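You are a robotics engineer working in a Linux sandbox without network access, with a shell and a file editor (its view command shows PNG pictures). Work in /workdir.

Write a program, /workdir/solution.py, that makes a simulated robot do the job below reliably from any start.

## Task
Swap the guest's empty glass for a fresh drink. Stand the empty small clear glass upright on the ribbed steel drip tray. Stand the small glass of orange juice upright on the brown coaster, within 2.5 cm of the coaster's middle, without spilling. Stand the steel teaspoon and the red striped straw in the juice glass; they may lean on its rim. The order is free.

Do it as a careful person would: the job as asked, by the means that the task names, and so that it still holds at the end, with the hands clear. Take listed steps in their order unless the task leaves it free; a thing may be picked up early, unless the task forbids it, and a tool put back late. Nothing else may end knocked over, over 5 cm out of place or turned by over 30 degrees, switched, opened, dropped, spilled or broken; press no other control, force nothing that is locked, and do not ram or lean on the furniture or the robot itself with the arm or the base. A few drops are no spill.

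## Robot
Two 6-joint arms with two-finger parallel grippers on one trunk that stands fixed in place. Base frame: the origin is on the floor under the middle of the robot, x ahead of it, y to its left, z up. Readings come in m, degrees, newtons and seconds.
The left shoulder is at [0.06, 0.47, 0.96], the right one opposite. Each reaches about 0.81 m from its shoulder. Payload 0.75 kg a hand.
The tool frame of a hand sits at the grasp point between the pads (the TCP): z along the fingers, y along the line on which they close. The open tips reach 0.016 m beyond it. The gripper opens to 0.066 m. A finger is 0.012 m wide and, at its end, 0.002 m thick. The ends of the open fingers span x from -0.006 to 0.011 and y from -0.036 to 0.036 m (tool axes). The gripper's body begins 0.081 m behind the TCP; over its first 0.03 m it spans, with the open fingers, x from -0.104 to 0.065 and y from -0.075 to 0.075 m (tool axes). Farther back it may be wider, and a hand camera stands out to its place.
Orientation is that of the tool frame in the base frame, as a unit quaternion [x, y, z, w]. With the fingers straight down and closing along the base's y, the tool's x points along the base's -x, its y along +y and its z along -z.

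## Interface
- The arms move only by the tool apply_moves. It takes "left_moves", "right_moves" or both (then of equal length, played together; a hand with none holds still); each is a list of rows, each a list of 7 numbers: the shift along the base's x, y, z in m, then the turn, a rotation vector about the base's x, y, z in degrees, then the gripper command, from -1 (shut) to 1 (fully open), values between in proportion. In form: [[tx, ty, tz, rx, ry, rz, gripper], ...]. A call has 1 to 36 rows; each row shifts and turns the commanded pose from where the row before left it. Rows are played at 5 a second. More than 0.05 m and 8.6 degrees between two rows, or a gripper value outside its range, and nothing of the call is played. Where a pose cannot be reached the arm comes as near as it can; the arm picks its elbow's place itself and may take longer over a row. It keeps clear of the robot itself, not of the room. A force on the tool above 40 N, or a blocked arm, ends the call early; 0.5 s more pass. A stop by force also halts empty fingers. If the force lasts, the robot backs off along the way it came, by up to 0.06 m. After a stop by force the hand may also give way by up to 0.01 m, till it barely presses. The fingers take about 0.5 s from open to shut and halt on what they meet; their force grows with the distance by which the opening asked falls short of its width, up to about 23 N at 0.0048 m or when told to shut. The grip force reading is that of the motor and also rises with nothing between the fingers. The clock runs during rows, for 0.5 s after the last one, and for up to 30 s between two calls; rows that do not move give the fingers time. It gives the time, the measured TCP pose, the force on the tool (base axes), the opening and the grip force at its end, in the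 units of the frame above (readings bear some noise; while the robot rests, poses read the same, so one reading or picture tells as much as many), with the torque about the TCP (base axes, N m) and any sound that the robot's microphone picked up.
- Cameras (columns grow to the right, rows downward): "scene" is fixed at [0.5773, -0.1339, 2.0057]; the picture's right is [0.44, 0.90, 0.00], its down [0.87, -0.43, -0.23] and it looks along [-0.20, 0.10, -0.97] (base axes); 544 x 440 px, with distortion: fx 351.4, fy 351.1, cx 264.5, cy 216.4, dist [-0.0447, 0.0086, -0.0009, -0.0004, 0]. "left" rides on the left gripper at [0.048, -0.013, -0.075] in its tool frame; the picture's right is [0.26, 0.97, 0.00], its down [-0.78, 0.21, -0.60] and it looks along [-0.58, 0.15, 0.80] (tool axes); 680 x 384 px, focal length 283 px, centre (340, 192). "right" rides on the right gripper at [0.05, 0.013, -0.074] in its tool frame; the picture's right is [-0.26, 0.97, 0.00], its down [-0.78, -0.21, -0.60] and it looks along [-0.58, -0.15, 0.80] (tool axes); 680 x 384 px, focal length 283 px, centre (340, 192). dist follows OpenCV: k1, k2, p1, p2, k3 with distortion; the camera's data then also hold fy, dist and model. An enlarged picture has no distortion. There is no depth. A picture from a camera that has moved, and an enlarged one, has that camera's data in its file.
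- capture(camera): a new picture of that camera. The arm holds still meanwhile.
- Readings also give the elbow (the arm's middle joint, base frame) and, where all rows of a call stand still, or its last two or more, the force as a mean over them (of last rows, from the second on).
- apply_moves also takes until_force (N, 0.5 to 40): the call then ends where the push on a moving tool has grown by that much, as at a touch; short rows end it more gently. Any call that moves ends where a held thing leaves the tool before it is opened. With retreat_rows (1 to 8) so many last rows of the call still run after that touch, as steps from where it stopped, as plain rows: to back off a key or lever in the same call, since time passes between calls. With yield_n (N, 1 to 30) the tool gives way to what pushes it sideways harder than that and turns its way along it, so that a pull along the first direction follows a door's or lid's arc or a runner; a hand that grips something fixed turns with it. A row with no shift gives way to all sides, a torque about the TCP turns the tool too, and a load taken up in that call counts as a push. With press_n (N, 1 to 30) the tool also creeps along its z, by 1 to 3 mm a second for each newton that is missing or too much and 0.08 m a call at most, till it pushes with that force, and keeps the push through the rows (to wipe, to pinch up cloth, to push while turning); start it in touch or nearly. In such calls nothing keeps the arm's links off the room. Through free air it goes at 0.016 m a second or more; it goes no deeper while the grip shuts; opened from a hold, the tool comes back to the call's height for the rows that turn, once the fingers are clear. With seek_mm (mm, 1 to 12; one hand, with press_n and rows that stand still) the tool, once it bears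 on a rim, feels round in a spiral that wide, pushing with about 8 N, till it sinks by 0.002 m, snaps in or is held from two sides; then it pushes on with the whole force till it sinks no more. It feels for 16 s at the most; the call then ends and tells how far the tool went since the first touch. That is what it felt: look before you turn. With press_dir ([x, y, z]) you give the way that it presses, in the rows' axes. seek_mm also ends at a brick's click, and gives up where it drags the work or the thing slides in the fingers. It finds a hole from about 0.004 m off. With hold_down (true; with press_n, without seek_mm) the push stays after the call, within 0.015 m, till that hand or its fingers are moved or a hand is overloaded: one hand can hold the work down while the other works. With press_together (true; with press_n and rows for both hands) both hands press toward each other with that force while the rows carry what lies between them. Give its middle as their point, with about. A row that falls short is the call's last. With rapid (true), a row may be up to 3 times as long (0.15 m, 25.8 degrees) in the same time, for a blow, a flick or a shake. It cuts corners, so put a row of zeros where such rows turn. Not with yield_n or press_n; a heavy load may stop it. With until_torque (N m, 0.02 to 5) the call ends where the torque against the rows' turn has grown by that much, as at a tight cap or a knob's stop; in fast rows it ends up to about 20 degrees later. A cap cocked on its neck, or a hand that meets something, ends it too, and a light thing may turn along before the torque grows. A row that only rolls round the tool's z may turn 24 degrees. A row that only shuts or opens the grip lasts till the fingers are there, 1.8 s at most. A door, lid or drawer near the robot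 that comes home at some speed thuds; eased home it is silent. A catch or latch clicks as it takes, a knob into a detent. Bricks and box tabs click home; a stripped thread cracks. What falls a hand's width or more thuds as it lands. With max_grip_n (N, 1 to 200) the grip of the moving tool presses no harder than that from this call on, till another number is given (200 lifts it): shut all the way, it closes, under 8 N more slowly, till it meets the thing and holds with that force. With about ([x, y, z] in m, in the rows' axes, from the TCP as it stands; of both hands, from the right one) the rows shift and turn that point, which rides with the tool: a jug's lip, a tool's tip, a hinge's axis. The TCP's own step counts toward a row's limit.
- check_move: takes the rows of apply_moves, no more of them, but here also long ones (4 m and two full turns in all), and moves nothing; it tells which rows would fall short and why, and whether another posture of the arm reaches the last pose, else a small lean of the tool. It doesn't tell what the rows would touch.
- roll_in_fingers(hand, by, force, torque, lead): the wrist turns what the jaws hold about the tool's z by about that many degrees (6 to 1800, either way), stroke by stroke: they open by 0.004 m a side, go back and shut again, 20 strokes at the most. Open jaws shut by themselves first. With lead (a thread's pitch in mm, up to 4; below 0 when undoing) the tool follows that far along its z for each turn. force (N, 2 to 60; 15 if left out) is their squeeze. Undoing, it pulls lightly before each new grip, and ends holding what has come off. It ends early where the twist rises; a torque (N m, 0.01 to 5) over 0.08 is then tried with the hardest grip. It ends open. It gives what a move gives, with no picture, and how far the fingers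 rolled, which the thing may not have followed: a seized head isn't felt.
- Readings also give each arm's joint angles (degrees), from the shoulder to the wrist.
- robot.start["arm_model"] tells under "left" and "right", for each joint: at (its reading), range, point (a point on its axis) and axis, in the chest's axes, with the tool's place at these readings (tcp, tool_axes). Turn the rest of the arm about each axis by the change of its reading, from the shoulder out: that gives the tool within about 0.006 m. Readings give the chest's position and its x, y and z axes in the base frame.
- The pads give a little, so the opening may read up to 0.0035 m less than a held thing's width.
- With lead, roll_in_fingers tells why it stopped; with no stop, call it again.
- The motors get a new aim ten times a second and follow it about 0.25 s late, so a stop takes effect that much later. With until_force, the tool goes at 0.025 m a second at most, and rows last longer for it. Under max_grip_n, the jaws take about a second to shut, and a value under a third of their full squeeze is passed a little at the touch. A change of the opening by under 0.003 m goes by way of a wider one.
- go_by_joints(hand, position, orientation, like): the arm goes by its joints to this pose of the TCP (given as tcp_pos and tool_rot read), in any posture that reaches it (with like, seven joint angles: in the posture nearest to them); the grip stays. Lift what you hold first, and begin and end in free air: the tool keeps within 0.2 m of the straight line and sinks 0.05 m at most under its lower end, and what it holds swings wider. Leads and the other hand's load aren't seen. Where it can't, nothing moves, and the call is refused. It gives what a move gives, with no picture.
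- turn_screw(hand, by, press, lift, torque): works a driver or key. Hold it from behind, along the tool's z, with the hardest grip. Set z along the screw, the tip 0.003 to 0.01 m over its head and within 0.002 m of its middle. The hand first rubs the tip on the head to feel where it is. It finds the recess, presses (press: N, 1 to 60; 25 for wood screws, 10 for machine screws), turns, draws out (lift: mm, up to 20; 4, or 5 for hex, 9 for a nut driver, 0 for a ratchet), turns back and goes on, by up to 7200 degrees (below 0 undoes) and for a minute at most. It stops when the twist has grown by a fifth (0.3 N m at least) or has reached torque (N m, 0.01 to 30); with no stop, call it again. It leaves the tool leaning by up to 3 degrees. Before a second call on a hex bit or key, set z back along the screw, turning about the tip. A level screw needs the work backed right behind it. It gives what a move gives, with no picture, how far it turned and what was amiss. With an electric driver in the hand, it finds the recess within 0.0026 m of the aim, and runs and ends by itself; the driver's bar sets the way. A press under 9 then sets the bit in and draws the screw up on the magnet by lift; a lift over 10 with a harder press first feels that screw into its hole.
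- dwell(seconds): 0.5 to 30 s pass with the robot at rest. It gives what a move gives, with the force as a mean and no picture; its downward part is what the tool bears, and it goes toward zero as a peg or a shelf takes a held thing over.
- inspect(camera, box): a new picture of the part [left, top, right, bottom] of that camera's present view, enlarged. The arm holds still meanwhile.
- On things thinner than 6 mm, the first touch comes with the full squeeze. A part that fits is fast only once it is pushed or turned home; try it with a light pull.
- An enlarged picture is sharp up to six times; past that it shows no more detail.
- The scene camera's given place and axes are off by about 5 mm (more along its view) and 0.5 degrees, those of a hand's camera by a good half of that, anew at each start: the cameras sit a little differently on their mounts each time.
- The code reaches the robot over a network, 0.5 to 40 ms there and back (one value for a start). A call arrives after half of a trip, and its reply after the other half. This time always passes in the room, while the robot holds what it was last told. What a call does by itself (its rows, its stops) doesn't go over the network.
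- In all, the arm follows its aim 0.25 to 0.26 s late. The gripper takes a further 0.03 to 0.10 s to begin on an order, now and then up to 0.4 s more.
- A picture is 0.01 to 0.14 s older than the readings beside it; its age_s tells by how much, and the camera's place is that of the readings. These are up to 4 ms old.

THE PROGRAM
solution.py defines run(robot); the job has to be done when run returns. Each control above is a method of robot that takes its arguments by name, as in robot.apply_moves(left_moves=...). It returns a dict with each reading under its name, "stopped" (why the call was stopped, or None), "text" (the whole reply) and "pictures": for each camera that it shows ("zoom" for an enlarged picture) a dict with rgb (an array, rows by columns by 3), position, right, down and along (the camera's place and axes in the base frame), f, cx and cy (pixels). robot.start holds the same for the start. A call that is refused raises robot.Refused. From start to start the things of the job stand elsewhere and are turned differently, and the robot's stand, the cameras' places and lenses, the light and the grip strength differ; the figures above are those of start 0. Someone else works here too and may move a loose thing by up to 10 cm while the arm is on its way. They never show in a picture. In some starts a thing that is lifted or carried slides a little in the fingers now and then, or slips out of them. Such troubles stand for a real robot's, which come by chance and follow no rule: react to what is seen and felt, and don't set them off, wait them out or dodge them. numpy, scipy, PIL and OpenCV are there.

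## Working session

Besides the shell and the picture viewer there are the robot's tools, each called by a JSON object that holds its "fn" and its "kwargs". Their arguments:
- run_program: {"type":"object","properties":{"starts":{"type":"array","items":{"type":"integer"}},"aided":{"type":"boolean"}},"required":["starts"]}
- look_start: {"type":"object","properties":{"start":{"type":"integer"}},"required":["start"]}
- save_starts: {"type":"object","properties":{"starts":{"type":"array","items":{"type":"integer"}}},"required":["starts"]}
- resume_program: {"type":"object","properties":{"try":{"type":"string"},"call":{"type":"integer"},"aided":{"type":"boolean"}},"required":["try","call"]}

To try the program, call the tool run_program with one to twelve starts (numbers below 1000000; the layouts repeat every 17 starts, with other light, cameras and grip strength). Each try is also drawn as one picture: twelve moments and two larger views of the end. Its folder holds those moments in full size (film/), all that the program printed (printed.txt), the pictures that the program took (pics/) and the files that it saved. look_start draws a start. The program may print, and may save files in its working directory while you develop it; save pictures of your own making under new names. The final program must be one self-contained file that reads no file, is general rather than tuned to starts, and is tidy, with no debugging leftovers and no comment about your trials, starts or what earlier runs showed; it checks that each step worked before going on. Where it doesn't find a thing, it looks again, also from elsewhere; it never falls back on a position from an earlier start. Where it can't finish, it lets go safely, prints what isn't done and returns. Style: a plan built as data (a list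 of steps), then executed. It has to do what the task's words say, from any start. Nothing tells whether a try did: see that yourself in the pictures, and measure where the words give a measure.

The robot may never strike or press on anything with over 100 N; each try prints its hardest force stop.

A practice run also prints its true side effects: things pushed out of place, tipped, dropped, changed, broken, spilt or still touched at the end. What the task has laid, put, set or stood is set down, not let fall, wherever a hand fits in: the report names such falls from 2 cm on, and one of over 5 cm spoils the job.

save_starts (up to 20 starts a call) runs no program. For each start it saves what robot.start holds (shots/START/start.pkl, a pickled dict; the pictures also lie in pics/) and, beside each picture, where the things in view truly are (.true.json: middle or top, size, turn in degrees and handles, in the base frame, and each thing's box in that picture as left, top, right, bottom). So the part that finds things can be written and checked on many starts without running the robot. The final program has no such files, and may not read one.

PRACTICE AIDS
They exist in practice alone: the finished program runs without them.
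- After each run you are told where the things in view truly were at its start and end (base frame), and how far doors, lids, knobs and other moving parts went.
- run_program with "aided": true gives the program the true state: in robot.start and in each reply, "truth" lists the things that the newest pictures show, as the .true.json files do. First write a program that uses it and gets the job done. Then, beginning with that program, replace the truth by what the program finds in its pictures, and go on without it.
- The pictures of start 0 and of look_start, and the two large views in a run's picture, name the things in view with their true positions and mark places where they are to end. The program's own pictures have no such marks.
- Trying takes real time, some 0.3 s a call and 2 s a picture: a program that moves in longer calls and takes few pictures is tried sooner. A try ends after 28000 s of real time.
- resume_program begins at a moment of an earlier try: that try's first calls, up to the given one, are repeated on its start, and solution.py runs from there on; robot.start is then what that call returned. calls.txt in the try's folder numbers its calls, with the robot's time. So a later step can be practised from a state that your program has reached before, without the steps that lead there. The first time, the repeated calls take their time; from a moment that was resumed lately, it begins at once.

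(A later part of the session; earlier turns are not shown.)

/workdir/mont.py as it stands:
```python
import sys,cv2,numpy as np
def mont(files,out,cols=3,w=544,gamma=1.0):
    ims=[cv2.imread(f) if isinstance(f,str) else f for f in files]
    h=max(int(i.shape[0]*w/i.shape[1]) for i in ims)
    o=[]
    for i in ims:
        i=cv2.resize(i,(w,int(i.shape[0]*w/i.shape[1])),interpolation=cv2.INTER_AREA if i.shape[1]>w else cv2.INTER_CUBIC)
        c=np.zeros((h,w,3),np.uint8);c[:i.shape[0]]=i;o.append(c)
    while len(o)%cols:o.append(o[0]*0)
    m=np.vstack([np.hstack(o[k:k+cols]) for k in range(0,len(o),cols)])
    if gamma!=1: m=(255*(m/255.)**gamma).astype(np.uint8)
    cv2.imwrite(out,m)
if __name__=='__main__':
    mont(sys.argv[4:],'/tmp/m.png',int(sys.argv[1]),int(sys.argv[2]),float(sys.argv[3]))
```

```bash
cd /workdir && cat src/c_plan.py
```

```text
# ---------------------------------------------------------------- planning

BITE = 0.009
GLASS_OPENING, ROD_OPENING = 0.046, 0.030
CARRY_HEIGHT = 0.030
GRIP_FROM_FOOT = {"spoon": 0.096, "straw": 0.160}
LEAN = {"spoon": rad(20), "straw": rad(27)}


def rim_pose(foot, facing, side, tilt):
    """The pinch on a glass's rim, to the left (side 1) or right (-1) of the way the hand faces."""
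    rot = about_z(facing) @ turn([-side * WALL_SLOPE, 0, 0]) @ about_y(np.pi - tilt)
    rim = foot + GLASS_HEIGHT * UP + side * (RIM_RADIUS - 0.001) * heading(facing + np.pi / 2)
    return Pose(rim, rot).backed(-BITE)


def over_glass(grasp):
    return grasp.backed(BITE + FINGERTIP - 0.028 / grasp.rot[2, 2])


def lookout(arm, foot, facing, tilt, obstacles):
    """A pose over the glass from which the hand camera sees its whole rim."""
    pose = Pose(foot + GLASS_HEIGHT * UP, about_z(facing) @ about_y(np.pi - min(tilt, rad(20)))).backed(0.035)
    poses = [arm.raised(pose, rise) for rise in np.arange(0.012, 0.14, 0.015)]
    return next((pose for pose in poses if clearance(pose, hand_boxes(FULL_OPENING), obstacles) > 0.02), poses[-1])


def crowding(poses, boxes, points, least=0.008, ample=0.035):
    """A cost for coming near the points; infinite where the hand would not pass."""
    room = min(clearance(pose, boxes, points) for pose in poses)
    return np.inf if room < least else 3 * max(0.0, 1 - room / ample) ** 2


@dataclass
class GlassMove:
    cost: float
    arm: Arm
    side: int
    tilt: float
    facing_from: float
    facing_to: float
    goal: np.ndarray


def pinches(arms, foot, obstacles):
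    """For each arm, side and tilt: the cost of pinching a glass that stands there, and the way to face it."""
    boxes, found = hand_boxes(GLASS_OPENING), {}
    for arm, side, tilt in product(arms, (1, -1), rad([10, 20, 28, 36, 44])):
        best = np.inf, 0.0
        for swivel in rad([0, 20, -20, 45, -45, 70, -70]):
            facing = arm.bearing(foot) + swivel
            grasp = rim_pose(foot, facing, side, tilt)
            poses = grasp, grasp.shifted(CARRY_HEIGHT * UP), over_glass(grasp)
            cost = arm.strain(*poses) + 0.5 * abs(swivel) + 1.5 * tilt ** 2 + 0.5 * arm.failed_grips[side, tilt]
            if cost < best[0]:
                best = min(best, (cost + crowding(poses, boxes, obstacles), facing))
        found[arm, side, tilt] = best
    return found


def plan_glass_move(arms, start, goal, obstacles, spots):
    """The easiest move that takes a glass to the goal, or to a spot from which another move does."""
    def move(first, second, end):
        return min((GlassMove(first[way][0] + second[way][0], *way, first[way][1], second[way][1], end) for way in first),
                   key=lambda option: option.cost)

    at_start, at_goal = pinches(arms, start, obstacles), pinches(arms, goal, obstacles)
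    best = move(at_start, at_goal, goal)
    if best.cost > 3:
        for spot in sorted(spots, key=lambda spot: abs(spot.pos[1]) + spot.pos[0])[:12]:
            at_spot = pinches(arms, spot.pos, obstacles)
            first = move(at_start, at_spot, spot.pos)
            first.cost += move(at_spot, at_goal, goal).cost + 1
            best = min(best, first, key=lambda option: option.cost)
    return best


def carry_poses(grasp, final, held_foot, obstacles):
    """Poses that take a held glass low over the counter, round what stands in its way."""
    start, goal = grasp.to_base(held_foot), final.to_base(held_foot)
    swivel = turn_vector(final.rot @ grasp.rot.T)[2]
    tall = obstacles[obstacles[:, 2] > COUNTER + 0.02]
    sideways = heading(angle_of(goal - start) + np.pi / 2)
    boxes, routes = hand_boxes(0.0), []
    for bulge, hop in [(b, 0) for b in (0, 0.03, -0.03, 0.06, -0.06, 0.1, -0.1, 0.14, -0.14)] + [(0, 0.09)]:
        if bulge * sideways[0] < -0.035:
            continue
        poses, room = [], 0.1
        for t in eased(int((apart(start, goal) + abs(bulge) + 2 * hop + 0.1 * abs(swivel)) / 0.016) + 2):
            foot = at_height(start + t * (goal - start), COUNTER + CARRY_HEIGHT)
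            foot += np.sin(np.pi * t) * bulge * sideways + min(1, 3 * np.sin(np.pi * t)) * hop * UP
            poses.append(grasp.turned(about_z(t * swivel), start).shifted(foot - start))
            room = min(room, clearance(poses[-1], boxes, tall), gap(Thing("glass", foot).points(), tall))
        routes.append((30 * max(0, 0.03 - room) + abs(bulge) + 5 * hop, poses))
    return min(routes, key=lambda route: route[0])[1]


@dataclass(frozen=True)
class RodGrip:
    """How a lying rod is taken: the fingers point towards its foot by pitch, and lean sideways by roll."""
    arm: Arm
    name: str
    reverse: bool
    flip: bool
    pitch: float
    roll: float
    from_foot: float

    def ends(self, rod):
        """The rod's foot and top."""
        half = heading(rod.yaw + np.pi * self.reverse) * LENGTH[self.name] / 2
        middle = rod.pos + AXIS_HEIGHT[self.name] * UP
        return np.array([middle + half, middle - half])

    def pose(self, rod):
        """The hand with its fingertips on the counter, either side of the rod."""
        foot, top = self.ends(rod)
        rot = (about_z(angle_of(foot - top)) @ turn([self.roll, 0, 0])
               @ about_y(np.pi - self.pitch) @ about_z(np.pi * self.flip))
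        pose = Pose(foot + (top - foot) * self.from_foot / LENGTH[self.name], rot).backed(FINGERTIP - 0.003)
        tip = FINGERTIP * rot[2, 2] - 0.006 * abs(rot[2, 0]) - 0.004 * abs(rot[2, 1])
        return Pose(at_height(pose.pos, rod.pos[2] - tip), rot)

    def held(self, rod):
        """The rod's foot and top in the tool frame."""
        return self.pose(rod).to_tool(self.ends(rod))

    def hover(self, rod):
        """The hand over the rod, far enough along it for the hand camera to see both its ends."""
        pose = self.pose(rod).backed(0.035).shifted(0.008 * UP)
        eye, sight, way = pose.to_base(HAND_CAMERA), pose.rot @ about_y(rad(-11)) @ UP, heading(angle_of(pose.rot[:, 0]))
        seen_from = eye + sight * (rod.pos[2] - eye[2]) / sight[2]
        return pose.shifted(max(0.0, ((self.ends(rod) - seen_from) @ way).max()) * way)

    def cost(self, rod, obstacles):
        poses = self.pose(rod), self.hover(rod)
        cost = self.arm.strain(*poses) + 50 * self.roll ** 2 + 1.5 * self.pitch ** 2 + 0.5 * self.flip
        if lowest(poses[0], hand_boxes(0.0)[:, :4]) < rod.pos[2] + 0.012:
            return np.inf
        if np.isfinite(cost):
            cost += 2 * (abs(self.pitch) > rad(40)) + 0.5 * self.arm.failed_grips[self]
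            cost += crowding(poses, hand_boxes(ROD_OPENING), obstacles, least=0.002, ample=0.015)
            cost += crowding(poses[1:], hand_boxes(FULL_OPENING), obstacles)
        return cost


def rod_grips(arms, rod, obstacles, places):
    """For each way in which the rod can lie in a hand, the cheapest grip and its cost."""
    found = []
    for arm, reverse, flip, pitch, from_foot in product(
            arms, (False, True) if rod.name == "straw" else (False,), (False, True),
            rad([-45, -35, -25, -15, 0, 10, 20, 30, 45]), places):
        grips = [RodGrip(arm, rod.name, reverse, flip, pitch, roll, from_foot)
                 for roll in rad([0, 7, -7, 14, -14, 21, -21])]
        cost, grip = min(((grip.cost(rod, obstacles), grip) for grip in grips), key=lambda pair: pair[0])
        if np.isfinite(cost):
            found.append((cost, grip))
    return sorted(found, key=lambda pair: pair[0])


def leaning_turn(name, held, towards, spin):
    """The hand's orientation at which the held rod leans in that direction, spun so far about itself."""
    down = -np.cos(LEAN[name]) * UP - np.sin(LEAN[name]) * heading(towards)
    own = (held[0] - held[1]) / np.linalg.norm(held[0] - held[1])
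    axis = np.cross(own, down)
    return turn(spin * down) @ turn(axis / np.linalg.norm(axis) * np.arccos(np.clip(own @ down, -1, 1)))


def insertion_poses(rot, held, glass):
    """The hand, turned so, with the held rod's foot over the glass, and with it on the glass's floor."""
    foot, top = held @ rot.T @ turn(glass.tilt)
    aside = at_height(foot - top, 0.0) / (top - foot)[2] * (GLASS_HEIGHT - GLASS_FLOOR) / 3
    return [Pose(glass.pos + place - foot, rot)
            for place in ((GLASS_HEIGHT + 0.022) * UP, (GLASS_FLOOR + 0.005) * UP + aside)]


def plan_insertion(arm, name, held, glass, obstacles, neighbour):
    """The cost of the best way to set the held rod into the glass, and the hand's orientation in it.

    neighbour is the direction in which another rod leans there already, or None.
    """
    if apart(arm.shoulder, glass.pos) > WRIST_REACH + HAND:
        return np.inf, None
    options = []
    for towards, spin in product(rad(np.arange(0, 360, 20)), rad(np.arange(0, 360, 15))):
        poses = insertion_poses(leaning_turn(name, held, towards, spin), held, glass)
        cost = arm.strain(*poses) + 1.5 * (1 + poses[0].rot[2, 2]) ** 2
        if neighbour is not None:
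            cost += 1.5 * (abs(wrap(towards - neighbour)) - rad(70)) ** 2
        if np.isfinite(cost):
            options.append((cost, poses))
    boxes, best = hand_boxes(0.024), (np.inf, None)
    for cost, poses in sorted(options, key=lambda option: option[0]):
        if cost >= best[0]:
            break
        if lowest(poses[1], boxes) > COUNTER + 0.025:
            cost += crowding(poses + [poses[1].backed(0.03)], boxes, obstacles, least=0.004, ample=0.018)
            if cost < best[0]:
                best = cost, poses[0].rot
    return best


def plan_rod(arms, rod, glass, obstacles, neighbour):
    """The cost, the grip and the hand's last orientation with which the rod goes into the glass most easily."""
    best = np.inf, None, None
    for cost, grip in rod_grips(arms, rod, obstacles, [GRIP_FROM_FOOT[rod.name]]):
        if cost < best[0] and grip.pitch >= 0 and not grip.flip:
            later, rot = plan_insertion(grip.arm, rod.name, grip.held(rod), glass, obstacles, neighbour)
            if cost + later < best[0]:
                best = cost + later, grip, rot
    return best


def plan_relay(arms, rod, glass, obstacles, neighbour, spots):
    """A grip, and a place to lay the rod from where it is easily taken to the glass."""
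    firsts = rod_grips(arms, rod, obstacles, [k * LENGTH[rod.name] for k in (0.55, 0.68)])
    seconds = []
    for arm, pitch in product(arms, rad([10, 20, 30])):
        grip = RodGrip(arm, rod.name, False, False, pitch, 0.0, GRIP_FROM_FOOT[rod.name])
        seconds.append((min(plan_insertion(arm, rod.name, grip.held(rod), glass, obstacles, neighbour)[0], 8.0), grip))
    places = []
    for spot in spots:
        cost = min(later + grip.cost(spot, obstacles) for later, grip in seconds)
        if np.isfinite(cost):
            cost += 3 * max(0.0, 1 - gap(spot.points(), obstacles) / 0.06) + 2 * apart(spot.pos, rod.pos)
            places.append((cost, spot))
    best = np.inf, None, None
    for cost, spot in sorted(places, key=lambda pair: pair[0]):
        for first, grip in firsts[:16]:
            if cost + first < best[0]:
                laid = replace(spot, yaw=spot.yaw + np.pi * grip.reverse)
                total = cost + first + 0.5 * grip.cost(laid, obstacles)
                if total < best[0]:
                    best = total, grip, laid
    return best
```

```bash
cd /workdir && cat src/d_job.py
```

```text
# ---------------------------------------------------------------- the job

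NAMES = ("tray", "coaster", "juice", "empty", "straw", "spoon")
TILES = [np.array([x, y, COUNTER]) for x in (0.44, 0.64) for y in np.linspace(-0.5, 0.5, 6)]
TILE_REACH = 0.11


class Job:
    """What is known about the things, and what the arms do with them."""

    def __init__(self, robot):
        self.arms = [Arm(robot, "left"), Arm(robot, "right")]
        self.eyes = Eyes(robot, self.arms)
        self.things = {}
        self.lost = set(NAMES)
        self.not_there = []
        self.carried = set()
        self.near_edge = np.inf
        self.offset = {arm: np.zeros(3) for arm in self.arms}
        self.put_back = {}
        self.relays = Counter()
        self.sweeps = Counter()
        self.before = {}

    # ------------------------------------------------------------ knowing

    def obstacles(self, *but):
        points = [thing.points() for name, thing in self.things.items() if name not in but]
        return np.vstack(points + [np.array([[5.0, 0.0, 1.0]])])

    def base_of(self, thing):
        """The name of the tray or the coaster that the thing is on, or None."""
        bases = [name for name in HEIGHT if name in self.things and thing.name not in HEIGHT]
        return next((name for name in bases if self.things[name].inset(thing.pos) > 0), None)

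    def grounded(self, thing):
        return replace(thing, pos=at_height(thing.pos, COUNTER + HEIGHT.get(self.base_of(thing), 0.0)))

    def trust(self, thing):
        """Falls each time that a hand has looked for the thing in vain at this place."""
        return 0.7 ** sum(other.name == thing.name and apart(other.pos, thing.pos) < 0.02 for other in self.not_there)

    def look_alikes(self, name):
        """What could be mistaken for a part of the thing, as sets of points to be left out of the picture."""
        others = {"spoon": ("straw", "juice", "empty", "coaster", "tray"), "empty": ("juice",)}.get(name, ())
        hidden = [self.things[other].points() for other in others if other not in self.lost]
        if name == "empty" and "coaster" not in self.lost:
            edge = circle(self.things["coaster"].pos + COASTER_HEIGHT * UP, COASTER_RADIUS, 120)
            hidden += [circle(point, 0.001, 6) for point in edge]
        return hidden

    def spot(self, picture, thing, reach, hidden=()):
        """The thing's best place in the picture, with a score that is 1 where it is just good enough."""
        base = self.base_of(thing) if thing.name == "empty" else None
        seen = self.eyes.spot(picture, thing, reach, [*hidden, *self.look_alikes(thing.name)],
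                              self.things[base].yaw + np.pi / 2 if base == "tray" else None)
        if thing.name == "empty" and "juice" not in self.lost and apart(seen.pos, self.things["juice"].pos) < 0.065:
            seen.score = 0.0
        return replace(self.grounded(seen), score=seen.score / LEAST_EMPTY_ON.get(base, LEAST_SCORE[thing.name]))

    def close_up(self, thing, reach=0.03):
        picture = self.eyes.scene(thing.pos + 0.5 * LEVEL[thing.name] * UP, EXTENT[thing.name] + reach)
        return self.spot(picture, thing, reach)

    def search(self, name, tiles):
        """The likeliest place of the thing on the whole counter."""
        guesses = [self.spot(picture, Thing(name, centre), TILE_REACH) for centre, picture in zip(TILES, tiles)]
        guesses.sort(key=lambda guess: -guess.score * self.trust(guess))
        guesses = guesses[:1] + [guess for guess in guesses[1:4] if apart(guess.pos, guesses[0].pos) > 0.03
                                 and guess.score > 0.7 * guesses[0].score]
        if name == "empty":
            guesses += [self.grounded(Thing(name, self.things[base].pos)) for base in HEIGHT if base in self.things]
        return max(map(self.close_up, guesses), key=lambda seen: (seen.score > 1, seen.score * self.trust(seen)))

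    def see_again(self, known):
        """The thing if it is still about where it was, else None."""
        if known.standing:
            return self.eyes.leaning(known.name, self.things["juice"], self.before[known.name])
        seen = self.close_up(known)
        needed = 0.8 if apart(seen.pos, known.pos) < 0.012 else 1.05
        return seen if seen.score * self.trust(seen) > needed else None

    def look(self):
        """See every thing afresh: first where it was, and failing that all over the counter."""
        tiles = None
        for name in NAMES:
            known = self.things.get(name)
            seen = known and self.see_again(known)
            if seen is None:
                tiles = tiles or [self.eyes.scene(centre, 0.2) for centre in TILES]
                seen = self.search(name, tiles)
                seen = seen if seen.score > 1 else None
            if seen is None and known and known.standing and name not in self.lost:
                seen = replace(known, pos=self.things["juice"].pos)
            note(f"look {seen}", None, name)
            if seen is None:
                self.lost.add(name)
                continue
            self.things[name] = seen
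            self.lost.discard(name)
            if name in ("coaster", "juice"):
                self.near_edge = min(self.near_edge, seen.pos[0] - FOOT_RADIUS)

    def need(self, name):
        """The thing. If the scene camera does not show it, the hand cameras look for it along the counter."""
        if name not in self.lost:
            return self.things[name]
        if self.sweeps[name] == 2:
            raise Blocked(f"the {name} is nowhere to be seen")
        self.sweeps[name] += 1
        guesses = []
        for arm in self.arms:
            for y in np.sign(arm.shoulder[1]) * np.array([0.1, 0.3, 0.5]):
                facing = about_z(arm.bearing(np.array([0.4, y, COUNTER])) / 2)
                self.travel(arm, Pose(np.array([0.38, y, COUNTER + 0.19]), facing @ about_y(np.pi)))
                centre = at_height(arm.pose.to_base(np.array([-0.15, 0, 0])), COUNTER)
                picture = self.eyes.hand(arm, circle(centre, 0.22, 12))
                guesses.append(self.spot(picture, Thing(name, centre), 0.16, self.eyes.behind(arm)))
            self.park(arm)
        best = max(guesses, key=lambda guess: guess.score * self.trust(guess))
        note(f"sweep {best}", None, name)
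        if best.score < 0.9:
            raise Trouble(f"the hand cameras do not show the {name}")
        self.things[name] = best
        self.lost.discard(name)
        return best

    def free_spots(self, name):
        """Places where the thing could be put down for a while, no nearer to the counter's edge than others were."""
        obstacles, yaws = self.obstacles(name), rad(np.arange(-90, 91, 22.5)) if name in LENGTH else [0.0]
        spots = [Thing(name, np.array([x, y, COUNTER]), yaw)
                 for x, y, yaw in product(np.arange(0.445, 0.63, 0.035), np.arange(-0.35, 0.3, 0.035), yaws)]
        return [spot for spot in spots
                if spot.points()[:, 0].min() > self.near_edge - 0.005 and gap(spot.points(), obstacles) > 0.025]

    def stands_on(self, name, place):
        if self.lost & {name, place} or name not in self.carried:
            return False
        margin = FOOT_RADIUS + 0.01 if place == "tray" else COASTER_RADIUS - 0.017
        if any(thing.standing for thing in self.things.values()):
            margin -= 0.006
        return self.things[place].inset(self.things[name].pos) > margin

    def stands_in(self, name, place):
        return not self.lost & {name, place} and self.things[name].standing

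    # ------------------------------------------------------------ moving

    def travel(self, arm, goal, load=(), speed=0.3, **options):
        """Rise, swing over everything on the counter and come down to the goal."""
        start, boxes = arm.forward(arm.aim), hand_boxes(arm.opening)
        obstacles, routes = self.obstacles(), []
        load = np.reshape(load, (-1, 3))

        def bottom(pose):
            return min([lowest(pose, boxes), *pose.to_base(load)[:, 2] - 0.012])

        for height in COUNTER + GLASS_HEIGHT + np.array([0.022, 0.05, 0.08, 0.12, 0.16]):
            high = [arm.raised(pose, max(0.0, height - bottom(pose))) for pose in (start, goal)]
            swing = arm.swing_path(*high, speed)
            room = min(min(clearance(pose, boxes, obstacles), gap(pose.to_base(load), obstacles),
                           bottom(pose) - COUNTER - GLASS_HEIGHT) for pose in map(arm.forward, swing))
            routes.append((room, arm.line_path(start, high[0], 0.5 * speed) + swing
                           + arm.line_path(high[1], goal, 0.4 * speed)))
            if room > 0.02:
                break
        arm.follow(max(routes, key=lambda route: route[0])[1], **options)

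    def park(self, arm):
        """Take the arm back beside its shoulder, out of the scene camera's way."""
        if not arm.parked:
            outwards = np.sign(arm.shoulder[1]) * rad(40)
            pose = Pose(arm.shoulder + 0.27 * heading(outwards) + 0.16 * UP, about_z(outwards) @ about_y(np.pi))
            self.travel(arm, pose, speed=0.45)
            arm.parked = True

    def clear_hands(self):
        """Put down whatever is held, let go and draw both arms back."""
        for arm, _ in product(self.arms, range(3)):
            with suppress(Trouble):
                put_back = self.put_back.pop(arm, None)
                if arm.holds() and put_back:
                    put_back()
                if arm.opening == 0:
                    arm.grip(ROD_OPENING)
                self.park(arm)

    def line_up(self, arm, thing, hover):
        """Hover over the thing and see it with the hand camera. Gives it as this arm reckons places."""
        seen = replace(thing, pos=thing.pos + self.offset[arm])
        self.travel(arm, hover(seen), opening=FULL_OPENING)
        for reach in (0.04, 0.02, 0.02):
            expected, seen = seen, self.eyes.by_hand(arm, replace(seen, pos=at_height(seen.pos, thing.pos[2])), reach)
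            note(f"hand {seen}", arm, thing.name)
            if seen.score < LEAST_BY_HAND[thing.name] * self.trust(thing):
                self.not_there.append(thing)
                raise Trouble(f"the {thing.name} is not under the hand")
            if apart(seen.pos, thing.pos + self.offset[arm]) > 0.04 * (2 - self.trust(thing)):
                self.not_there.append(thing)
                raise Trouble(f"the {thing.name} has moved")
            if apart(seen.pos, expected.pos) < 0.008:
                break
            arm.line(hover(seen), speed=0.08)
        if apart(seen.pos, thing.pos) < 0.025:
            self.offset[arm] = (seen.pos - thing.pos) * [1, 1, 0]
        return seen

    # ------------------------------------------------------------ the glasses

    def stand_glass(self, name, place):
        glass = self.need(name)
        goal = self.need(place).pos + HEIGHT[place] * UP
        riders = [rod for rod in LENGTH if name == "juice" and self.stands_in(rod, name)]
        obstacles = self.obstacles(name)
        unchecked = name == "juice" and "empty" not in self.carried
        if unchecked or gap(Thing(name, goal).points(), self.obstacles(name, place, *riders)) < 0.01:
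            raise Blocked(f"the {place} is not free")
        move = plan_glass_move(self.arms, glass.pos, goal, obstacles, self.free_spots(name))
        if move.cost == np.inf:
            raise Blocked(f"no arm can take the {name} to the {place}")
        arm, goal = move.arm, move.goal
        note(f"glass {name} {arm.side} side {move.side} tilt {np.degrees(move.tilt):.0f} cost {move.cost:.1f}")

        def pinch(foot, facing=move.facing_from):
            return rim_pose(foot, facing, move.side, move.tilt)

        arm.failed_grips[move.side, move.tilt] += 1
        seen = self.line_up(arm, glass, lambda thing: lookout(arm, thing.pos, move.facing_from, move.tilt, obstacles))
        grasp = pinch(seen.pos)
        arm.line(over_glass(grasp), speed=0.06, opening=GLASS_OPENING, rest=1)
        arm.line(grasp, speed=0.06)
        arm.settle()
        note("before shut", arm, name)
        arm.grip(0.0)
        note("shut", arm, name)
        if not 0.0015 < arm.width < 0.009:
            self.not_there.append(glass)
            raise Trouble(f"the fingers missed the {name}")
        arm.failed_grips[move.side, move.tilt] -= 1
        self.carried.discard(name)
        foot, obstacles = grasp.to_tool(seen.pos), self.obstacles(name, *riders)
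        self.put_back[arm] = lambda: self.carry_glass(arm, foot, grasp, obstacles)
        final = pinch(goal + at_height(self.offset[arm], seen.pos[2] - glass.pos[2]), move.facing_to)
        self.carry_glass(arm, foot, final, obstacles, name)
        self.things[name] = replace(glass, pos=goal)
        self.carried.add(name)
        self.park(arm)

    def carry_glass(self, arm, foot, final, obstacles, name=None):
        """Take the held glass, whose foot lies so in the tool frame, to the final pose and leave it there."""
        route = carry_poses(arm.forward(arm.aim), final, foot, obstacles)
        arm.line(route[0], speed=0.04)
        note("lifted", arm, name)
        arm.follow([arm.inverse(pose) for pose in route])
        note("carried", arm, name)
        if not arm.holds():
            raise Trouble("the glass has slipped")
        arm.set_down(final, above=0.012, below=0.02, opening=0.04)
        note("open", arm, name)
        arm.line(over_glass(final), speed=0.06, free=False)

    # ------------------------------------------------------------ the spoon and the straw

    def take_rod(self, grip, rod):
        """Pick the rod up. Gives its foot and its top in the tool frame."""
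        arm = grip.arm
        note(f"rod {grip.name} {arm.side} flip {grip.flip} pitch {np.degrees(grip.pitch):.0f} roll {np.degrees(grip.roll):.0f} from {grip.from_foot:.3f}")
        arm.failed_grips[grip] += 1
        seen = self.line_up(arm, rod, grip.hover)
        for _ in range(2):
            grasp = grip.pose(replace(seen, pos=at_height(seen.pos, rod.pos[2])))
            one_sided = (ROD_OPENING / 2 - 0.004) * abs(grasp.rot[2, 1])
            arm.line(grasp.shifted(0.03 * UP), speed=0.08, opening=ROD_OPENING)
            arm.touch_down(grasp, above=0.008 + one_sided, below=0.03, push=9)
            arm.line(arm.pose.shifted(-one_sided * UP), free=False)
            note(f"touched nominal z {grasp.pos[2]:.4f}", arm, grip.name)
            seen.pos[2] = rod.pos[2] + arm.pose.pos[2] - one_sided - grasp.pos[2]
            close = self.eyes.by_hand(arm, seen, 0.015, height=0.0015)
            note(f"near {close} off {(grip.pose(close).pos - arm.pose.pos).round(4)}", arm, grip.name)
            if close.score > LEAST_BY_HAND[rod.name]:
                seen = close
            if apart(grip.pose(seen).pos, arm.pose.pos) < 0.009:
                break
        arm.grip(0.0)
        note("shut", arm, grip.name)
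        held = Pose(arm.pose.pos, turn(seen.tilt).T @ arm.pose.rot).to_tool(grip.ends(seen)) * [1, 0, 1]
        self.put_back[arm] = lambda: self.lay_rod(grip, held, rod)
        arm.line(grasp.shifted(0.03 * UP), speed=0.05, free=False)
        note("lifted", arm, grip.name, held)
        if not arm.holds():
            raise Trouble(f"the fingers missed the {rod.name}")
        arm.failed_grips[grip] -= 1
        return held

    def lay_rod(self, grip, held, spot):
        arm = grip.arm
        pose = grip.pose(replace(spot, pos=spot.pos + self.offset[arm]))
        self.things.pop(spot.name, None)
        self.travel(arm, pose.shifted(0.03 * UP), np.linspace(*held, 12))
        self.things[spot.name] = spot
        arm.set_down(pose, above=0.008, below=0.012, opening=ROD_OPENING)
        note("laid", arm, grip.name)
        arm.line(pose.shifted(0.035 * UP), speed=0.08, free=False)
        self.park(arm)

    def stand_rod(self, name, place):
        glass, rod = self.need(place), self.need(name)
        obstacles = self.obstacles(name, self.base_of(rod))
        neighbour = next((thing.yaw for thing in self.things.values() if thing.standing), None)
        cost, grip, rot = plan_rod(self.arms, rod, glass, obstacles, neighbour)
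        if cost > 3 and (grip is None or self.relays[name] < 2):
            relayed, first, spot = plan_relay(self.arms, rod, glass, obstacles, neighbour, self.free_spots(name))
            note(f"direct {cost:.1f} relayed {relayed:.1f} {spot}")
            if relayed + 1 < cost:
                self.lay_rod(first, self.take_rod(first, rod), spot)
                self.relays[name] += 1
                return
        if grip is None:
            raise Blocked(f"no arm can take the {name} to the {place}")
        self.before[name] = self.eyes.glass_from_above(glass)
        seen = self.line_up(grip.arm, glass, lambda thing: insertion_poses(rot, grip.held(rod), thing)[0])
        held = self.take_rod(grip, rod)
        self.insert(grip.arm, name, held, glass, *insertion_poses(rot, held, seen))

    def insert(self, arm, name, held, glass, entry, final):
        """Bring the held rod's foot over the glass, make sure of both, and lower it in."""
        del self.things[name]
        self.lost.add(name)
        self.travel(arm, entry, np.linspace(*held, 12), speed=0.2)
        arm.settle()
        note("entry", arm, name, held)
        if not arm.holds():
            raise Trouble(f"the {name} has slipped")
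        now = self.spot(self.eyes.scene(glass.pos, 0.16), glass, 0.11, self.eyes.behind(arm, body=True))
        note(f"still {now}", None, "juice")
        if now.score > 0.7 and apart(now.pos, glass.pos) > 0.012:
            raise Trouble(f"the {glass.name} has moved")
        del self.put_back[arm]
        arm.line(final.shifted(0.012 * UP), speed=0.05)
        foot, top = final.to_base(held)
        self.things[name] = Thing(name, glass.pos, angle_of(top - foot), standing=True)
        arm.line(final, speed=0.03, free=False)
        note("final", arm, name, held)
        arm.grip(0.024)
        note("released", arm, name)
        arm.line(final.backed(0.035), speed=0.05)
        self.park(arm)
        note("parked", arm, name)


# ---------------------------------------------------------------- the plan

@dataclass(frozen=True)
class Step:
    text: str
    thing: str
    place: str
    do: callable
    holds: callable


PLAN = [
    Step("stand the empty glass on the drip tray", "empty", "tray", Job.stand_glass, Job.stands_on),
    Step("stand the juice on the coaster", "juice", "coaster", Job.stand_glass, Job.stands_on),
    Step("stand the teaspoon in the juice", "spoon", "juice", Job.stand_rod, Job.stands_in),
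    Step("stand the straw in the juice", "straw", "juice", Job.stand_rod, Job.stands_in),
]
ATTEMPTS = 8


def attempt(job, step):
    """Try the step once. Tells whether it could be begun."""
    try:
        step.do(job, step.thing, step.place)
    except Trouble as trouble:
        print(f"{step.text}: {trouble}")
        note(f"TROUBLE {trouble}", None, step.thing)
        return not isinstance(trouble, Blocked)
    return True


def run(robot):
    job, attempts = Job(robot), dict.fromkeys(PLAN, 0)
    while True:
        job.clear_hands()
        job.look()
        open_steps = [step for step in PLAN if not step.holds(job, step.thing, step.place)]
        begun = next((step for step in open_steps if attempts[step] < ATTEMPTS and attempt(job, step)), None)
        if begun is None:
            break
        attempts[begun] += 1
    print("\n".join(f"not done: {step.text}" for step in open_steps) or "all done")
```

```bash
cd /workdir && cat dev/harness.py dev/log.py dev/mkset.py dev/foot.py dev/vis.py dev/ev_hand.py dev/show_hand.py dev/along.py n.sh build.sh; ls; ls runs 2>/dev/null
```

```text
import pickle as _pickle
_NM={'steel drip tray':'tray','coaster':'coaster','teaspoon':'spoon','paper straw':'straw'}
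class _Rec:
    def __init__(s,robot): s.r=robot; s.start=robot.start; s.log=[('start',{},robot.start)]; s.Refused=robot.Refused; s.last=robot.start
    def __getattr__(s,n):
        def f(**k):
            r=getattr(s.r,n)(**k); s.log.append((n,k,r)); s.last=r
            if 'time' in r: s.t=r['time']; s.reading=r
            return r
        return f
    t=0; reading=None
_REC=[None]
def _truth(r,prev={}):
    o={}; gl=[]
    for t in r.get('truth',[]):
        if 'centre' in t:
            if t['name']=='small glass': gl.append(t)
            elif t['name'] in _NM: o[_NM[t['name']]]=t
    if len(gl)==2: o['empty'],o['juice']=gl
    return o
def note(text,arm=None,name=None,held=None):
    R=_REC[0]; import re; text=re.sub(r'np.float64|array|name=|standing=False, |, tilt=0.0','',re.sub(r'(\.\d{3})\d+',r'\1',text)); import time; s=f'[{len(R.log)-1} {R.t:.0f}s c{time.process_time():.0f}] {text}'
    if arm is not None:
        s+=f' tcp {arm.pose.pos.round(3).tolist()} miss {((arm.pose.pos-arm.forward(arm.aim).pos)*1e3).round().astype(int).tolist()} w {arm.width*1e3:.1f}'
    t=_truth(R.last).get(name)
    if t:
        s+=f' | true {t["centre"]} yaw {t["yaw"]} tilt {t["tilt"]} z {t["foot_top_z"]}'
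    if held is not None:
        e=arm.pose.to_base(held); d=e[0]-e[1]
        s+=f' | mine {e.mean(0).round(3).tolist()} yaw {np.degrees(angle_of(d)):.0f} el {np.degrees(np.arcsin(-d[2]/np.linalg.norm(d))):.0f} footz {e[0][2]:.3f}'
    open('notes.txt','a').write(s+'\n')
def tag(**k): _REC[0].log[-1][1]['_tag']=k
_run=run
def run(robot):
    _REC[0]=_Rec(robot)
    try: _run(_REC[0])
    finally:
        for n,k,r in _REC[0].log:
            for p in r.get('pictures',{}).values():
                p['png']=cv2.imencode('.png',p['rgb'])[1]; p['rgb']=None
        _pickle.dump(_REC[0].log,open('log.pkl','wb'))
def _plain(t): return dict(name=t.name,pos=t.pos.copy(),yaw=t.yaw,standing=t.standing,score=t.score,tilt=t.tilt)
_close=Job.close_up
def close_up(s,thing,reach=.03):
    f=_close(s,thing,reach); tag(kind='close',thing=_plain(thing),found=_plain(f),things={n:_plain(t) for n,t in s.things.items()}); return f
Job.close_up=close_up
_hand=Eyes.hand
def hand(s,arm,points):
    p=_hand(s,arm,points); _REC[0].log[-1][1]['_arm']=(arm.side,arm.pose.pos,arm.pose.rot,arm.width); return p
Eyes.hand=hand
_byh=Eyes.by_hand
def byh(s,arm,t,reach,height=.005):
    f=_byh(s,arm,t,reach,height); tag(kind='near' if height<.004 else 'rod' if t.name in LENGTH else 'glass',thing=_plain(t),found=_plain(f),reach=reach); return f
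Eyes.by_hand=byh
exec(open('dev/vis.py').read())
S=dict(near=[],close=[],tile=[],rod=[],glass=[],lean=[],entry=[])
for d in sorted(sum([glob.glob(f'runs/{r}_start*') for r in sys.argv[1:]],[])):
    log=load(d); last={}
    for i,(n,k,r) in enumerate(log):
        tr=truth(r); last={**last,**tr}
        g=k.get('_tag')
        if not g: continue
        p=dict(r['pictures']['zoom']); p['rgb']=None
        kind=g['kind'].rstrip('2')
        if kind in S: S[kind].append(dict(g,run=d[5:],i=i,pic=p,truth=dict(last),arm=k.get('_arm')))
pickle.dump(S,open('/tmp/set.pkl','wb')); print({k:len(v) for k,v in S.items()})
import re,glob,sys,numpy as np,pickle
from scipy.spatial.transform import Rotation
def vec(s): return np.array([float(x) for x in re.findall(r'-?\d+\.?\d*(?:e-?\d+)?',s)])
def hd(a): return np.array([np.cos(a),np.sin(a),0])
rows=[]; LEN=dict(spoon=.14,straw=.197)
for d in sorted(sum([glob.glob(f'runs/{r}_start*') for r in sys.argv[1].split(',')],[])):
    log=None
    for l in open(d+'/notes.txt'):
        m=re.search(r"look (?:WEAK )?Thing\('juice'.*true \[(.*?)\]",l)
        if m: J=vec(m[1])
        m=re.search(r'rod (\w+) (\w+) flip (\w+) pitch (\S+) roll (\S+)',l)
        if m: g=m.groups(); tilt=np.nan
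        m=re.search(r"hand Thing\('(spoon|straw)'.*tilt=\((\S+)\)\)",l)
        if m: tilt=np.degrees(float(m[2]))
        m=re.search(r'^\[(\d+) .*entry .*true \[(.*?)\] yaw (\S+) tilt (\S+) z \[(.*?)\].*mine \[(.*?)\] yaw (\S+) el (\S+) footz (\S+)',l)
        if m:
            c=vec(m[2]); z=vec(m[5]); L=LEN[g[0]]; a=np.radians(float(m[3])); mya=np.radians(float(m[7])); myel=np.radians(float(m[8]))
            if np.cos(a-mya)<0: a+=np.pi
            els=np.radians(np.arange(30,90,.2)); T=.006 if g[0]=='straw' else .014
            el=els[np.argmin(abs(L*np.sin(els)+T*np.cos(els)-(z[1]-z[0]))+(els>np.arctan2(L,T)))]
            if g[0]=='spoon': el=min(np.radians(float(m[4])),np.radians(180-float(m[4]))) if abs(np.sin(a-mya))<.5 and abs(float(m[4])-70)<10 else el
            foot=c+L/2*(np.cos(el)*hd(a)-np.sin(el)*np.array([0,0,1.])); my=vec(m[6])+L/2*(np.cos(myel)*hd(mya)-np.sin(myel)*np.array([0,0,1.]))
            e=(foot-J)*1e3; r,s=e@hd(mya),e@hd(mya+np.pi/2); f=(foot-my)*1e3
            print(d[-2:],g[0],g[1][0],'p'+g[3],f'tilt {tilt:.0f} | foot-glass radial {r:.0f} side {s:.0f} = {np.hypot(r,s):.0f} z {(z[0]-1.013)*1e3:.0f} | foot-mine {f@hd(mya):.0f} {f@hd(mya+np.pi/2):.0f} el {np.degrees(el-myel):.0f} yaw {np.degrees((a-mya+np.pi)%(2*np.pi)-np.pi):.0f}')
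            rows.append([r,s,(z[0]-1.013)*1e3,f@hd(mya),f@hd(mya+np.pi/2)])
R=np.array(rows); print('mean',R.mean(0).round(1),'rms',np.sqrt((R**2).mean(0)).round(1))
import sys,time; sys.path.insert(0,'/workdir/dev')
from data import *
for f in ('a_base','b_vision','c_plan'): exec(open(f'/workdir/src/{f}.py').read())
def tthings(r): return {n:Thing(n,at_height(t['centre'],t['foot_top_z'][0]),rad(t['yaw'])*(n in SYMMETRY)) for n,t in truth(r).items()}
def showview(v,things=(),layer=None):
    im=np.ascontiguousarray((255*(v.rgb[:,:,::-1]/255.)**.6*(.3+.7*v.seen[...,None])).astype(np.uint8))
    if layer=='edge':
        e=v.layers['edge']; im=cv2.cvtColor(np.dstack([(np.angle(e)/np.pi*90+90),0*e.real+255,abs(e)*255]).astype(np.uint8),cv2.COLOR_HSV2BGR)
    elif layer: im=np.ascontiguousarray((255*np.dstack([v.layers['cork'],v.layers['orange'],v.layers['red']])).astype(np.uint8))
    for t,shape,col in things:
        for part in shape:
            c=(v.flatten(Pose(t.pos,about_z(t.yaw)).turned(turn(getattr(t,'tilt',0)*heading(angle_of(v.centre-v.eye)+np.pi/2)),v.centre).to_base(part.points[part.weights>0]))-v.centre)/v.cell+v.middle
            for r,q,_ in c: cv2.circle(im,(int(round(q)),int(round(r))),1,col,-1)
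    return np.ascontiguousarray(im[::-1,::-1])
def finger_corners(pose,opening):
    lo,hi=hand_boxes(opening)
    return [pose.to_base(np.array(list(product(*zip(a,b))))) for a,b in zip(lo[4:],hi[4:])]
def pose_of(r,side): return Pose(np.array(r[side+'_tcp_pos']),Rotation.from_quat(r[side+'_tool_rot']).as_matrix())
import re
def hand_samples(run,s):
    log=load(f'runs/{run}_start{s}'); out=[]; names=[]
    for l in open(f'runs/{run}_start{s}/printed.txt'):
        m=re.match(r'\[(\d+) \d+s\] (glass|rod) (\w+)',l)
        if m: names.append((int(m[1]),m[3]))
    for i,(n,k,r) in enumerate(log):
        if n=='capture' and k['camera']!='scene':
            name=[b for a,b in names if a<i][-1]; T=tthings(r); T2=tthings(log[i+1][2])
            if name in T: out.append((s,i,name,T[name],r['pictures'][k['camera']],log[i+1][2]['pictures']['zoom'],pose_of(log[i-1][2],k['camera'])))
    return out
def dataset(kind):
    S=pickle.load(open('/tmp/set.pkl','rb'))[kind]
    for s in S: s['pic']['rgb']=cv2.imdecode(s['pic']['png'],1)
    return S
def tthing(s,n):
    t=s['truth'][n]; z=t['foot_top_z'][0]
    return Thing(n,at_height(t['centre'],.9 if n in LENGTH or z<.903 else z),rad(t['yaw'])*(n in SYMMETRY))
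exec(open('dev/ev_rod.py').read().split("def rodtest")[0])
for kind in sys.argv[1].split(','):
  R={}
  for s in dataset(kind):
    if len(sys.argv)>2 and not s['run'].startswith(sys.argv[2]): continue
    t=Th(s['thing']); old=Th(s['found']); tr=tthing(s,t.name); f=E(s['pic']).by_hand(arm_of(s),t,s['reach'])
    R.setdefault(t.name,[]).append((f.score,f"{s['run'][-2:]}/{s['i']}:{old.score*100:.0f}>{f.score*100:.0f}"+(f'(d{apart(f.pos,old.pos)*1e3:.0f} e{apart(old.pos,tr.pos)*1e3:.0f}>{apart(f.pos,tr.pos)*1e3:.0f})' if apart(f.pos,old.pos)>(.003 if kind=='glass' else .012) or apart(f.pos,tr.pos)>.02 else '')))
  for n in R: print(n,' '.join(x for _,x in sorted(R[n])))
exec(open('dev/ev_rod.py').read().split("def rodtest")[0])
def overlay(s,f=None):
    f=f or Th(s['found']); a=arm_of(s); im=bgr(s['pic'],.7); sight=s['pic']['position']-f.pos
    shape={"empty": glass_shape(sight, 1), "juice": glass_shape(sight, 1) + juice_from_aside(sight),"spoon": spoon_shape(), "straw": straw_shape()}[f.name]
    for part in shape:
        p=(f.pose.to_base(part.points[part.weights>0])-a.pose.pos)@turn(f.tilt).T+a.pose.pos
        for x,y in project(s['pic'],p): cv2.circle(im,(int(np.clip(x,-9,2000)),int(np.clip(y,-9,2000))),2,(0,255,0),-1)
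    cv2.putText(im,f"{s['run'][-2:]}/{s['i']} {f.score:.2f} {np.degrees(f.tilt[:2]).round()}",(5,20),0,.7,(255,255,255),2)
    return im
if __name__=='__main__':
    S=dataset(sys.argv[1])
    if sys.argv[1]=='glass': S=[s for s in S if s['arm'][1][2]>1.07]
    if len(sys.argv)>2: S=[s for s in S if s['run'][-2:] in sys.argv[2].split(',')]
    mont([overlay(s) for s in S[:15]],'/tmp/a.png',3,560)
import re,glob,sys,numpy as np
def vec(s): return np.array([float(x) for x in re.findall(r'-?\d+\.?\d*(?:e-?\d+)?',s)])
rows=[]
for d in sorted(sum([glob.glob(f'runs/{r}_start*') for r in sys.argv[1].split(',')],[])):
    scene={}
    for l in open(d+'/notes.txt'):
        m=re.search(r"look (?:WEAK )?Thing\(.(\w+).,\s*pos=\(\[(.*?)\]",l)
        if m: scene[m[1]]=vec(m[2])
        m=re.search(r'rod (\w+) (\w+) flip (\w+) pitch (\S+) roll (\S+)',l)
        if m: g=m.groups(); hands=[]
        m=re.search(r"hand Thing\('(spoon|straw)', pos=\(\[(.*?)\].*?score=([\d.]+).*tcp \[(.*?)\].*true \[(.*?)\]",l)
        if m: hands.append((vec(m[2]),float(m[3]),vec(m[4]),vec(m[5])))
        m=re.search(r'lifted .*true \[(.*?)\] yaw (\S+).*mine \[(.*?)\] yaw (\S+)',l)
        if m: a=np.radians(float(m[4])); u=np.array([np.cos(a),np.sin(a),0]); t0=hands[-1][3]; lift=(vec(m[3])-vec(m[1]))@u
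        m=re.search(r'entry .*true \[(.*?)\] yaw (\S+) tilt \S+ z \[(.*?)\].*mine \[(.*?)\] yaw (\S+) el (\S+) footz (\S+)',l)
        if m:
            ze=(vec(m[1])-vec(m[4]))[2]
            print(d[-2:],g[0],g[1][0],'p'+g[3],'r'+g[4],'hand',[int((h[0]-h[3])@u*1e3) for h in hands],'score',[h[1] for h in hands][-1],'scene',int((scene[g[0]]-t0)@u*1e3),'lift',int(lift*1e3),'z err',int(ze*1e3))
            rows.append([(hands[-1][0]-t0)@u,(scene[g[0]]-t0)@u,ze])
R=np.array(rows)*1e3; print(R.std(0),np.corrcoef(R.T).round(2))
A=np.c_[R[:,:2],np.ones(len(R))]; c=np.linalg.lstsq(A,R[:,2],rcond=None)[0]; print(c,(R[:,2]-A@c).std())
#!/bin/bash
# n.sh run start [grep args]
sed "s/Thing//; s/pos=//; s/yaw=(0.0), //; s/, tilt=(0.0)//; s/stopped in row//" runs/$1_start$2/notes.txt | cut -c1-${W:-230}
#!/bin/bash
cd /workdir; cat src/a_base.py src/b_vision.py src/c_plan.py src/d_job.py $1 dev/harness.py > solution.py; python3 -c "import solution"
build.sh
dev
kin0.py
mont.py
n.sh
pics
runs
shots
solution.py
src
start0
truths.py
002_start15
003_start15
004_start15
004_start3
004_start40
005_start15
006_start17
006_start18
006_start19
006_start20
006_start21
006_start22
006_start23
006_start24
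006_start25
006_start26
006_start27
006_start28
007_start17
007_start18
007_start19
007_start20
007_start21
007_start22
007_start23
007_start24
007_start25
007_start26
007_start27
007_start28
008_start29
008_start30
008_start31
009_start32
009_start33
009_start34
009_start35
009_start36
009_start37
009_start38
009_start39
009_start41
009_start42
009_start44
009_start45
010_start46
010_start47
010_start48
010_start49
010_start50
010_start51
010_start52
010_start53
010_start54
010_start55
010_start56
010_start61
011_start33
011_start50
011_start51
011_start54
011_start56
011_start61
```

```bash
cd /workdir && python3 dev/foot.py 011; python3 dev/foot.py 009,010 | tail -48; cat dev/data.py dev/jerr.py; sed -n 1,12p dev/ev_rod.py
```

```text
33 spoon r p30 tilt nan | foot-glass radial -16 side 6 = 17 z -5 | foot-mine -17 11 el 15 yaw 9
33 straw r p30 tilt nan | foot-glass radial -4 side -5 = 7 z -1 | foot-mine -3 0 el 3 yaw -6
50 spoon r p30 tilt nan | foot-glass radial -10 side -1 = 10 z -10 | foot-mine -16 6 el 14 yaw 0
50 straw r p30 tilt nan | foot-glass radial -2 side -7 = 7 z 0 | foot-mine -5 1 el 3 yaw -5
51 spoon r p30 tilt nan | foot-glass radial -19 side -5 = 19 z 0 | foot-mine -17 -10 el 13 yaw -4
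51 straw r p30 tilt nan | foot-glass radial -13 side 11 = 17 z -4 | foot-mine -9 6 el 3 yaw 10
54 spoon l p30 tilt nan | foot-glass radial -1 side -1 = 2 z -4 | foot-mine -3 8 el 1 yaw 14
54 straw l p30 tilt nan | foot-glass radial 4 side -10 = 11 z 2 | foot-mine 13 3 el -5 yaw 1
56 spoon r p10 tilt nan | foot-glass radial -10 side -1 = 10 z -2 | foot-mine -3 4 el -2 yaw -15
56 straw r p20 tilt nan | foot-glass radial 6 side 27 = 27 z -1 | foot-mine 2 28 el -9 yaw 21
61 spoon l p30 tilt nan | foot-glass radial -8 side 15 = 17 z -22 | foot-mine 0 5 el 6 yaw 23
61 straw l p30 tilt nan | foot-glass radial -4 side 30 = 31 z -5 | foot-mine -3 28 el 4 yaw 20
mean [-6.4  4.8 -4.3 -5.1  7.6] rms [ 9.6 13.6  7.5  9.8 12.9]
32 spoon r p20 tilt 0 | foot-glass radial 3 side 4 = 5 z -4 | foot-mine -4 6 el 2 yaw 13
32 straw r p30 tilt 0 | foot-glass radial 4 side 4 = 6 z 5 | foot-mine 5 12 el -3 yaw 6
33 spoon r p30 tilt 0 | foot-glass radial -30 side 6 = 31 z -29 | foot-mine -13 6 el 14 yaw 7
33 straw r p10 tilt -2 | foot-glass radial 8 side -6 = 10 z -3 | foot-mine 4 -9 el 1 yaw -5
34 spoon l p30 tilt -2 | foot-glass radial 5 side -6 = 8 z -11 | foot-mine 1 -6 el -1 yaw -9
34 straw r p30 tilt 2 | foot-glass radial 1 side 19 = 19 z -9 | foot-mine -3 11 el 2 yaw 4
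35 spoon l p30 tilt -2 | foot-glass radial -10 side 3 = 10 z -13 | foot-mine -20 4 el 9 yaw 15
35 straw r p30 tilt 4 | foot-glass radial -5 side 10 = 11 z 5 | foot-mine 1 7 el 1 yaw 7
36 spoon l p30 tilt -6 | foot-glass radial -1 side 1 = 1 z -2 | foot-mine -12 0 el 3 yaw 1
36 straw l p30 tilt -2 | foot-glass radial 2 side -5 = 6 z -8 | foot-mine 3 -4 el -2 yaw -1
37 spoon l p30 tilt 2 | foot-glass radial -7 side 3 = 8 z -3 | foot-mine -6 6 el 2 yaw 10
37 straw l p30 tilt 2 | foot-glass radial -1 side 16 = 17 z -10 | foot-mine -9 17 el 4 yaw 12
38 spoon r p30 tilt -2 | foot-glass radial -14 side 12 = 18 z -2 | foot-mine -13 -2 el 13 yaw 1
38 straw r p20 tilt 0 | foot-glass radial 10 side -6 = 12 z 5 | foot-mine 3 -4 el -2 yaw 2
39 spoon r p10 tilt -2 | foot-glass radial -13 side 6 = 14 z 2 | foot-mine -5 4 el -1 yaw -19
39 straw r p20 tilt 0 | foot-glass radial 14 side -1 = 14 z -2 | foot-mine 7 6 el -7 yaw 3
41 spoon r p20 tilt -2 | foot-glass radial 1 side -2 = 3 z 0 | foot-mine 1 -4 el -1 yaw -10
41 straw r p20 tilt 0 | foot-glass radial -7 side -11 = 13 z 6 | foot-mine 1 -3 el -3 yaw -3
42 spoon r p20 tilt 2 | foot-glass radial -0 side -4 = 4 z -6 | foot-mine -2 2 el 3 yaw -9
42 straw r p20 tilt 0 | foot-glass radial 8 side 3 = 9 z 0 | foot-mine 6 4 el -5 yaw 1
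45 spoon l p30 tilt 2 | foot-glass radial 4 side 9 = 10 z -2 | foot-mine -7 0 el 0 yaw 5
45 straw l p30 tilt 4 | foot-glass radial -5 side -3 = 6 z -6 | foot-mine -6 0 el -0 yaw 0
46 spoon r p10 tilt nan | foot-glass radial -9 side 13 = 15 z -6 | foot-mine -1 7 el 5 yaw 8
46 straw r p20 tilt nan | foot-glass radial 2 side 9 = 9 z 17 | foot-mine 2 10 el -1 yaw 10
47 spoon r p20 tilt nan | foot-glass radial 0 side 8 = 8 z -9 | foot-mine -1 10 el -2 yaw 7
47 straw r p20 tilt nan | foot-glass radial 1 side 11 = 11 z -11 | foot-mine -1 8 el -1 yaw 4
48 spoon r p20 tilt nan | foot-glass radial -2 side -5 = 5 z -4 | foot-mine -1 2 el -1 yaw -1
48 straw r p20 tilt nan | foot-glass radial 11 side 2 = 11 z -5 | foot-mine 2 1 el -1 yaw 1
49 spoon r p10 tilt nan | foot-glass radial -0 side 7 = 7 z 1 | foot-mine -6 -1 el 4 yaw 12
49 straw r p20 tilt nan | foot-glass radial -2 side -3 = 4 z 5 | foot-mine -2 10 el -1 yaw 7
50 spoon r p30 tilt nan | foot-glass radial -24 side 11 = 26 z -22 | foot-mine -15 6 el 14 yaw -1
50 straw r p30 tilt nan | foot-glass radial 7 side 8 = 10 z 4 | foot-mine 2 5 el 1 yaw 0
51 spoon r p30 tilt nan | foot-glass radial -15 side 14 = 20 z -17 | foot-mine -20 11 el 14 yaw 38
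52 spoon l p30 tilt nan | foot-glass radial -9 side -11 = 14 z -6 | foot-mine -16 -6 el 7 yaw -21
52 straw r p30 tilt nan | foot-glass radial -15 side 8 = 17 z -4 | foot-mine 5 10 el 1 yaw 7
53 spoon l p30 tilt nan | foot-glass radial 3 side 9 = 10 z 5 | foot-mine -14 1 el 2 yaw -5
53 straw l p30 tilt nan | foot-glass radial 6 side 9 = 10 z 5 | foot-mine -6 -6 el -2 yaw -3
54 spoon l p30 tilt nan | foot-glass radial -0 side 6 = 6 z -9 | foot-mine -4 8 el 2 yaw 13
54 straw l p30 tilt nan | foot-glass radial 3 side 11 = 12 z -3 | foot-mine -7 13 el 2 yaw 9
55 spoon l p30 tilt nan | foot-glass radial -8 side 1 = 8 z 4 | foot-mine -8 -8 el 1 yaw -16
55 straw r p10 tilt nan | foot-glass radial -1 side 5 = 5 z -6 | foot-mine -12 -0 el 4 yaw 0
56 spoon r p10 tilt nan | foot-glass radial 6 side 10 = 12 z 23 | foot-mine 2 -3 el 3 yaw -19
56 straw r p20 tilt nan | foot-glass radial 1 side 1 = 1 z 14 | foot-mine -12 -8 el 7 yaw -3
61 spoon l p20 tilt nan | foot-glass radial 6 side -11 = 12 z -41 | foot-mine -0 -11 el 14 yaw -14
61 straw l p30 tilt nan | foot-glass radial 18 side -24 = 30 z -19 | foot-mine 6 -41 el 1 yaw -30
61 straw l p30 tilt nan | foot-glass radial -11 side -1 = 11 z -1 | foot-mine -3 7 el 4 yaw 3
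mean [-1.4  3.  -3.7 -3.8  1.7] rms [ 9.3  8.8 11.4  7.9  9.3]
import pickle,sys,glob,cv2,numpy as np
sys.path.insert(0,'/workdir')
from mont import mont
NM={'steel drip tray':'tray','coaster':'coaster','teaspoon':'spoon','paper straw':'straw'}
def truth(r):
    o={}; gl=[]
    for t in r.get('truth',[]):
        if 'centre' in t:
            if t['name']=='small glass': gl.append(t)
            elif t['name'] in NM: o[NM[t['name']]]=t
    if len(gl)==2: o['empty'],o['juice']=gl
    return o
def load(path):
    log=pickle.load(open(path+'/log.pkl','rb'))
    for n,k,r in log:
        for p in r.get('pictures',{}).values():
            if p.get('rgb') is None: p['rgb']=cv2.imdecode(p['png'],1)
    return log
def bgr(p,g=1): return np.ascontiguousarray((255*(p['rgb'][:,:,::-1]/255.)**g).astype(np.uint8))
import sys,pickle
sys.path.insert(0,'/workdir/dev')
from lib0 import *
log=pickle.load(open(sys.argv[1],'rb'))
class Rb: start=log[0][2]
A={s:Arm(Rb,s) for s in('left','right')}
np.set_printoptions(precision=2,suppress=True,linewidth=200,formatter={'float':lambda x:f'{x:6.2f}'})
for n,k,r in log[1:]:
    if n!='apply_moves': continue
    for s,a in A.items():
        if s+'_moves' in k:
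            qs=[a.ik(a.cp,a.cr)]
            for w in k[s+'_moves']:
                a.cp=a.cp+w[:3];a.cr=rm(D(w[3:6]))@a.cr;qs.append(a.ik(a.cp,a.cr))
            a.read(r); q=a.ik(a.pos,a.rot)
            print(s[0],'q',np.degrees(q[:3]),'mv',np.degrees(qs[-1]-qs[0]),'e',np.degrees(q-qs[-1]))
exec(open('dev/vis.py').read())
def Th(d): return Thing(**{k:v for k,v in d.items() if k!="tilt" or np.ndim(v)})
class A: pass
def arm_of(s):
    a=A(); a.side,p,r,a.width=s['arm']; a.pose=Pose(p,r); return a
class E(Eyes):
    def __init__(s,pic): s.pic=pic
    def hand(s,*a): return s.pic
def rodtest(name,label=''):
    o=[]
    for s in dataset('rod'):
        if s['thing']['name']!=name: continue
```

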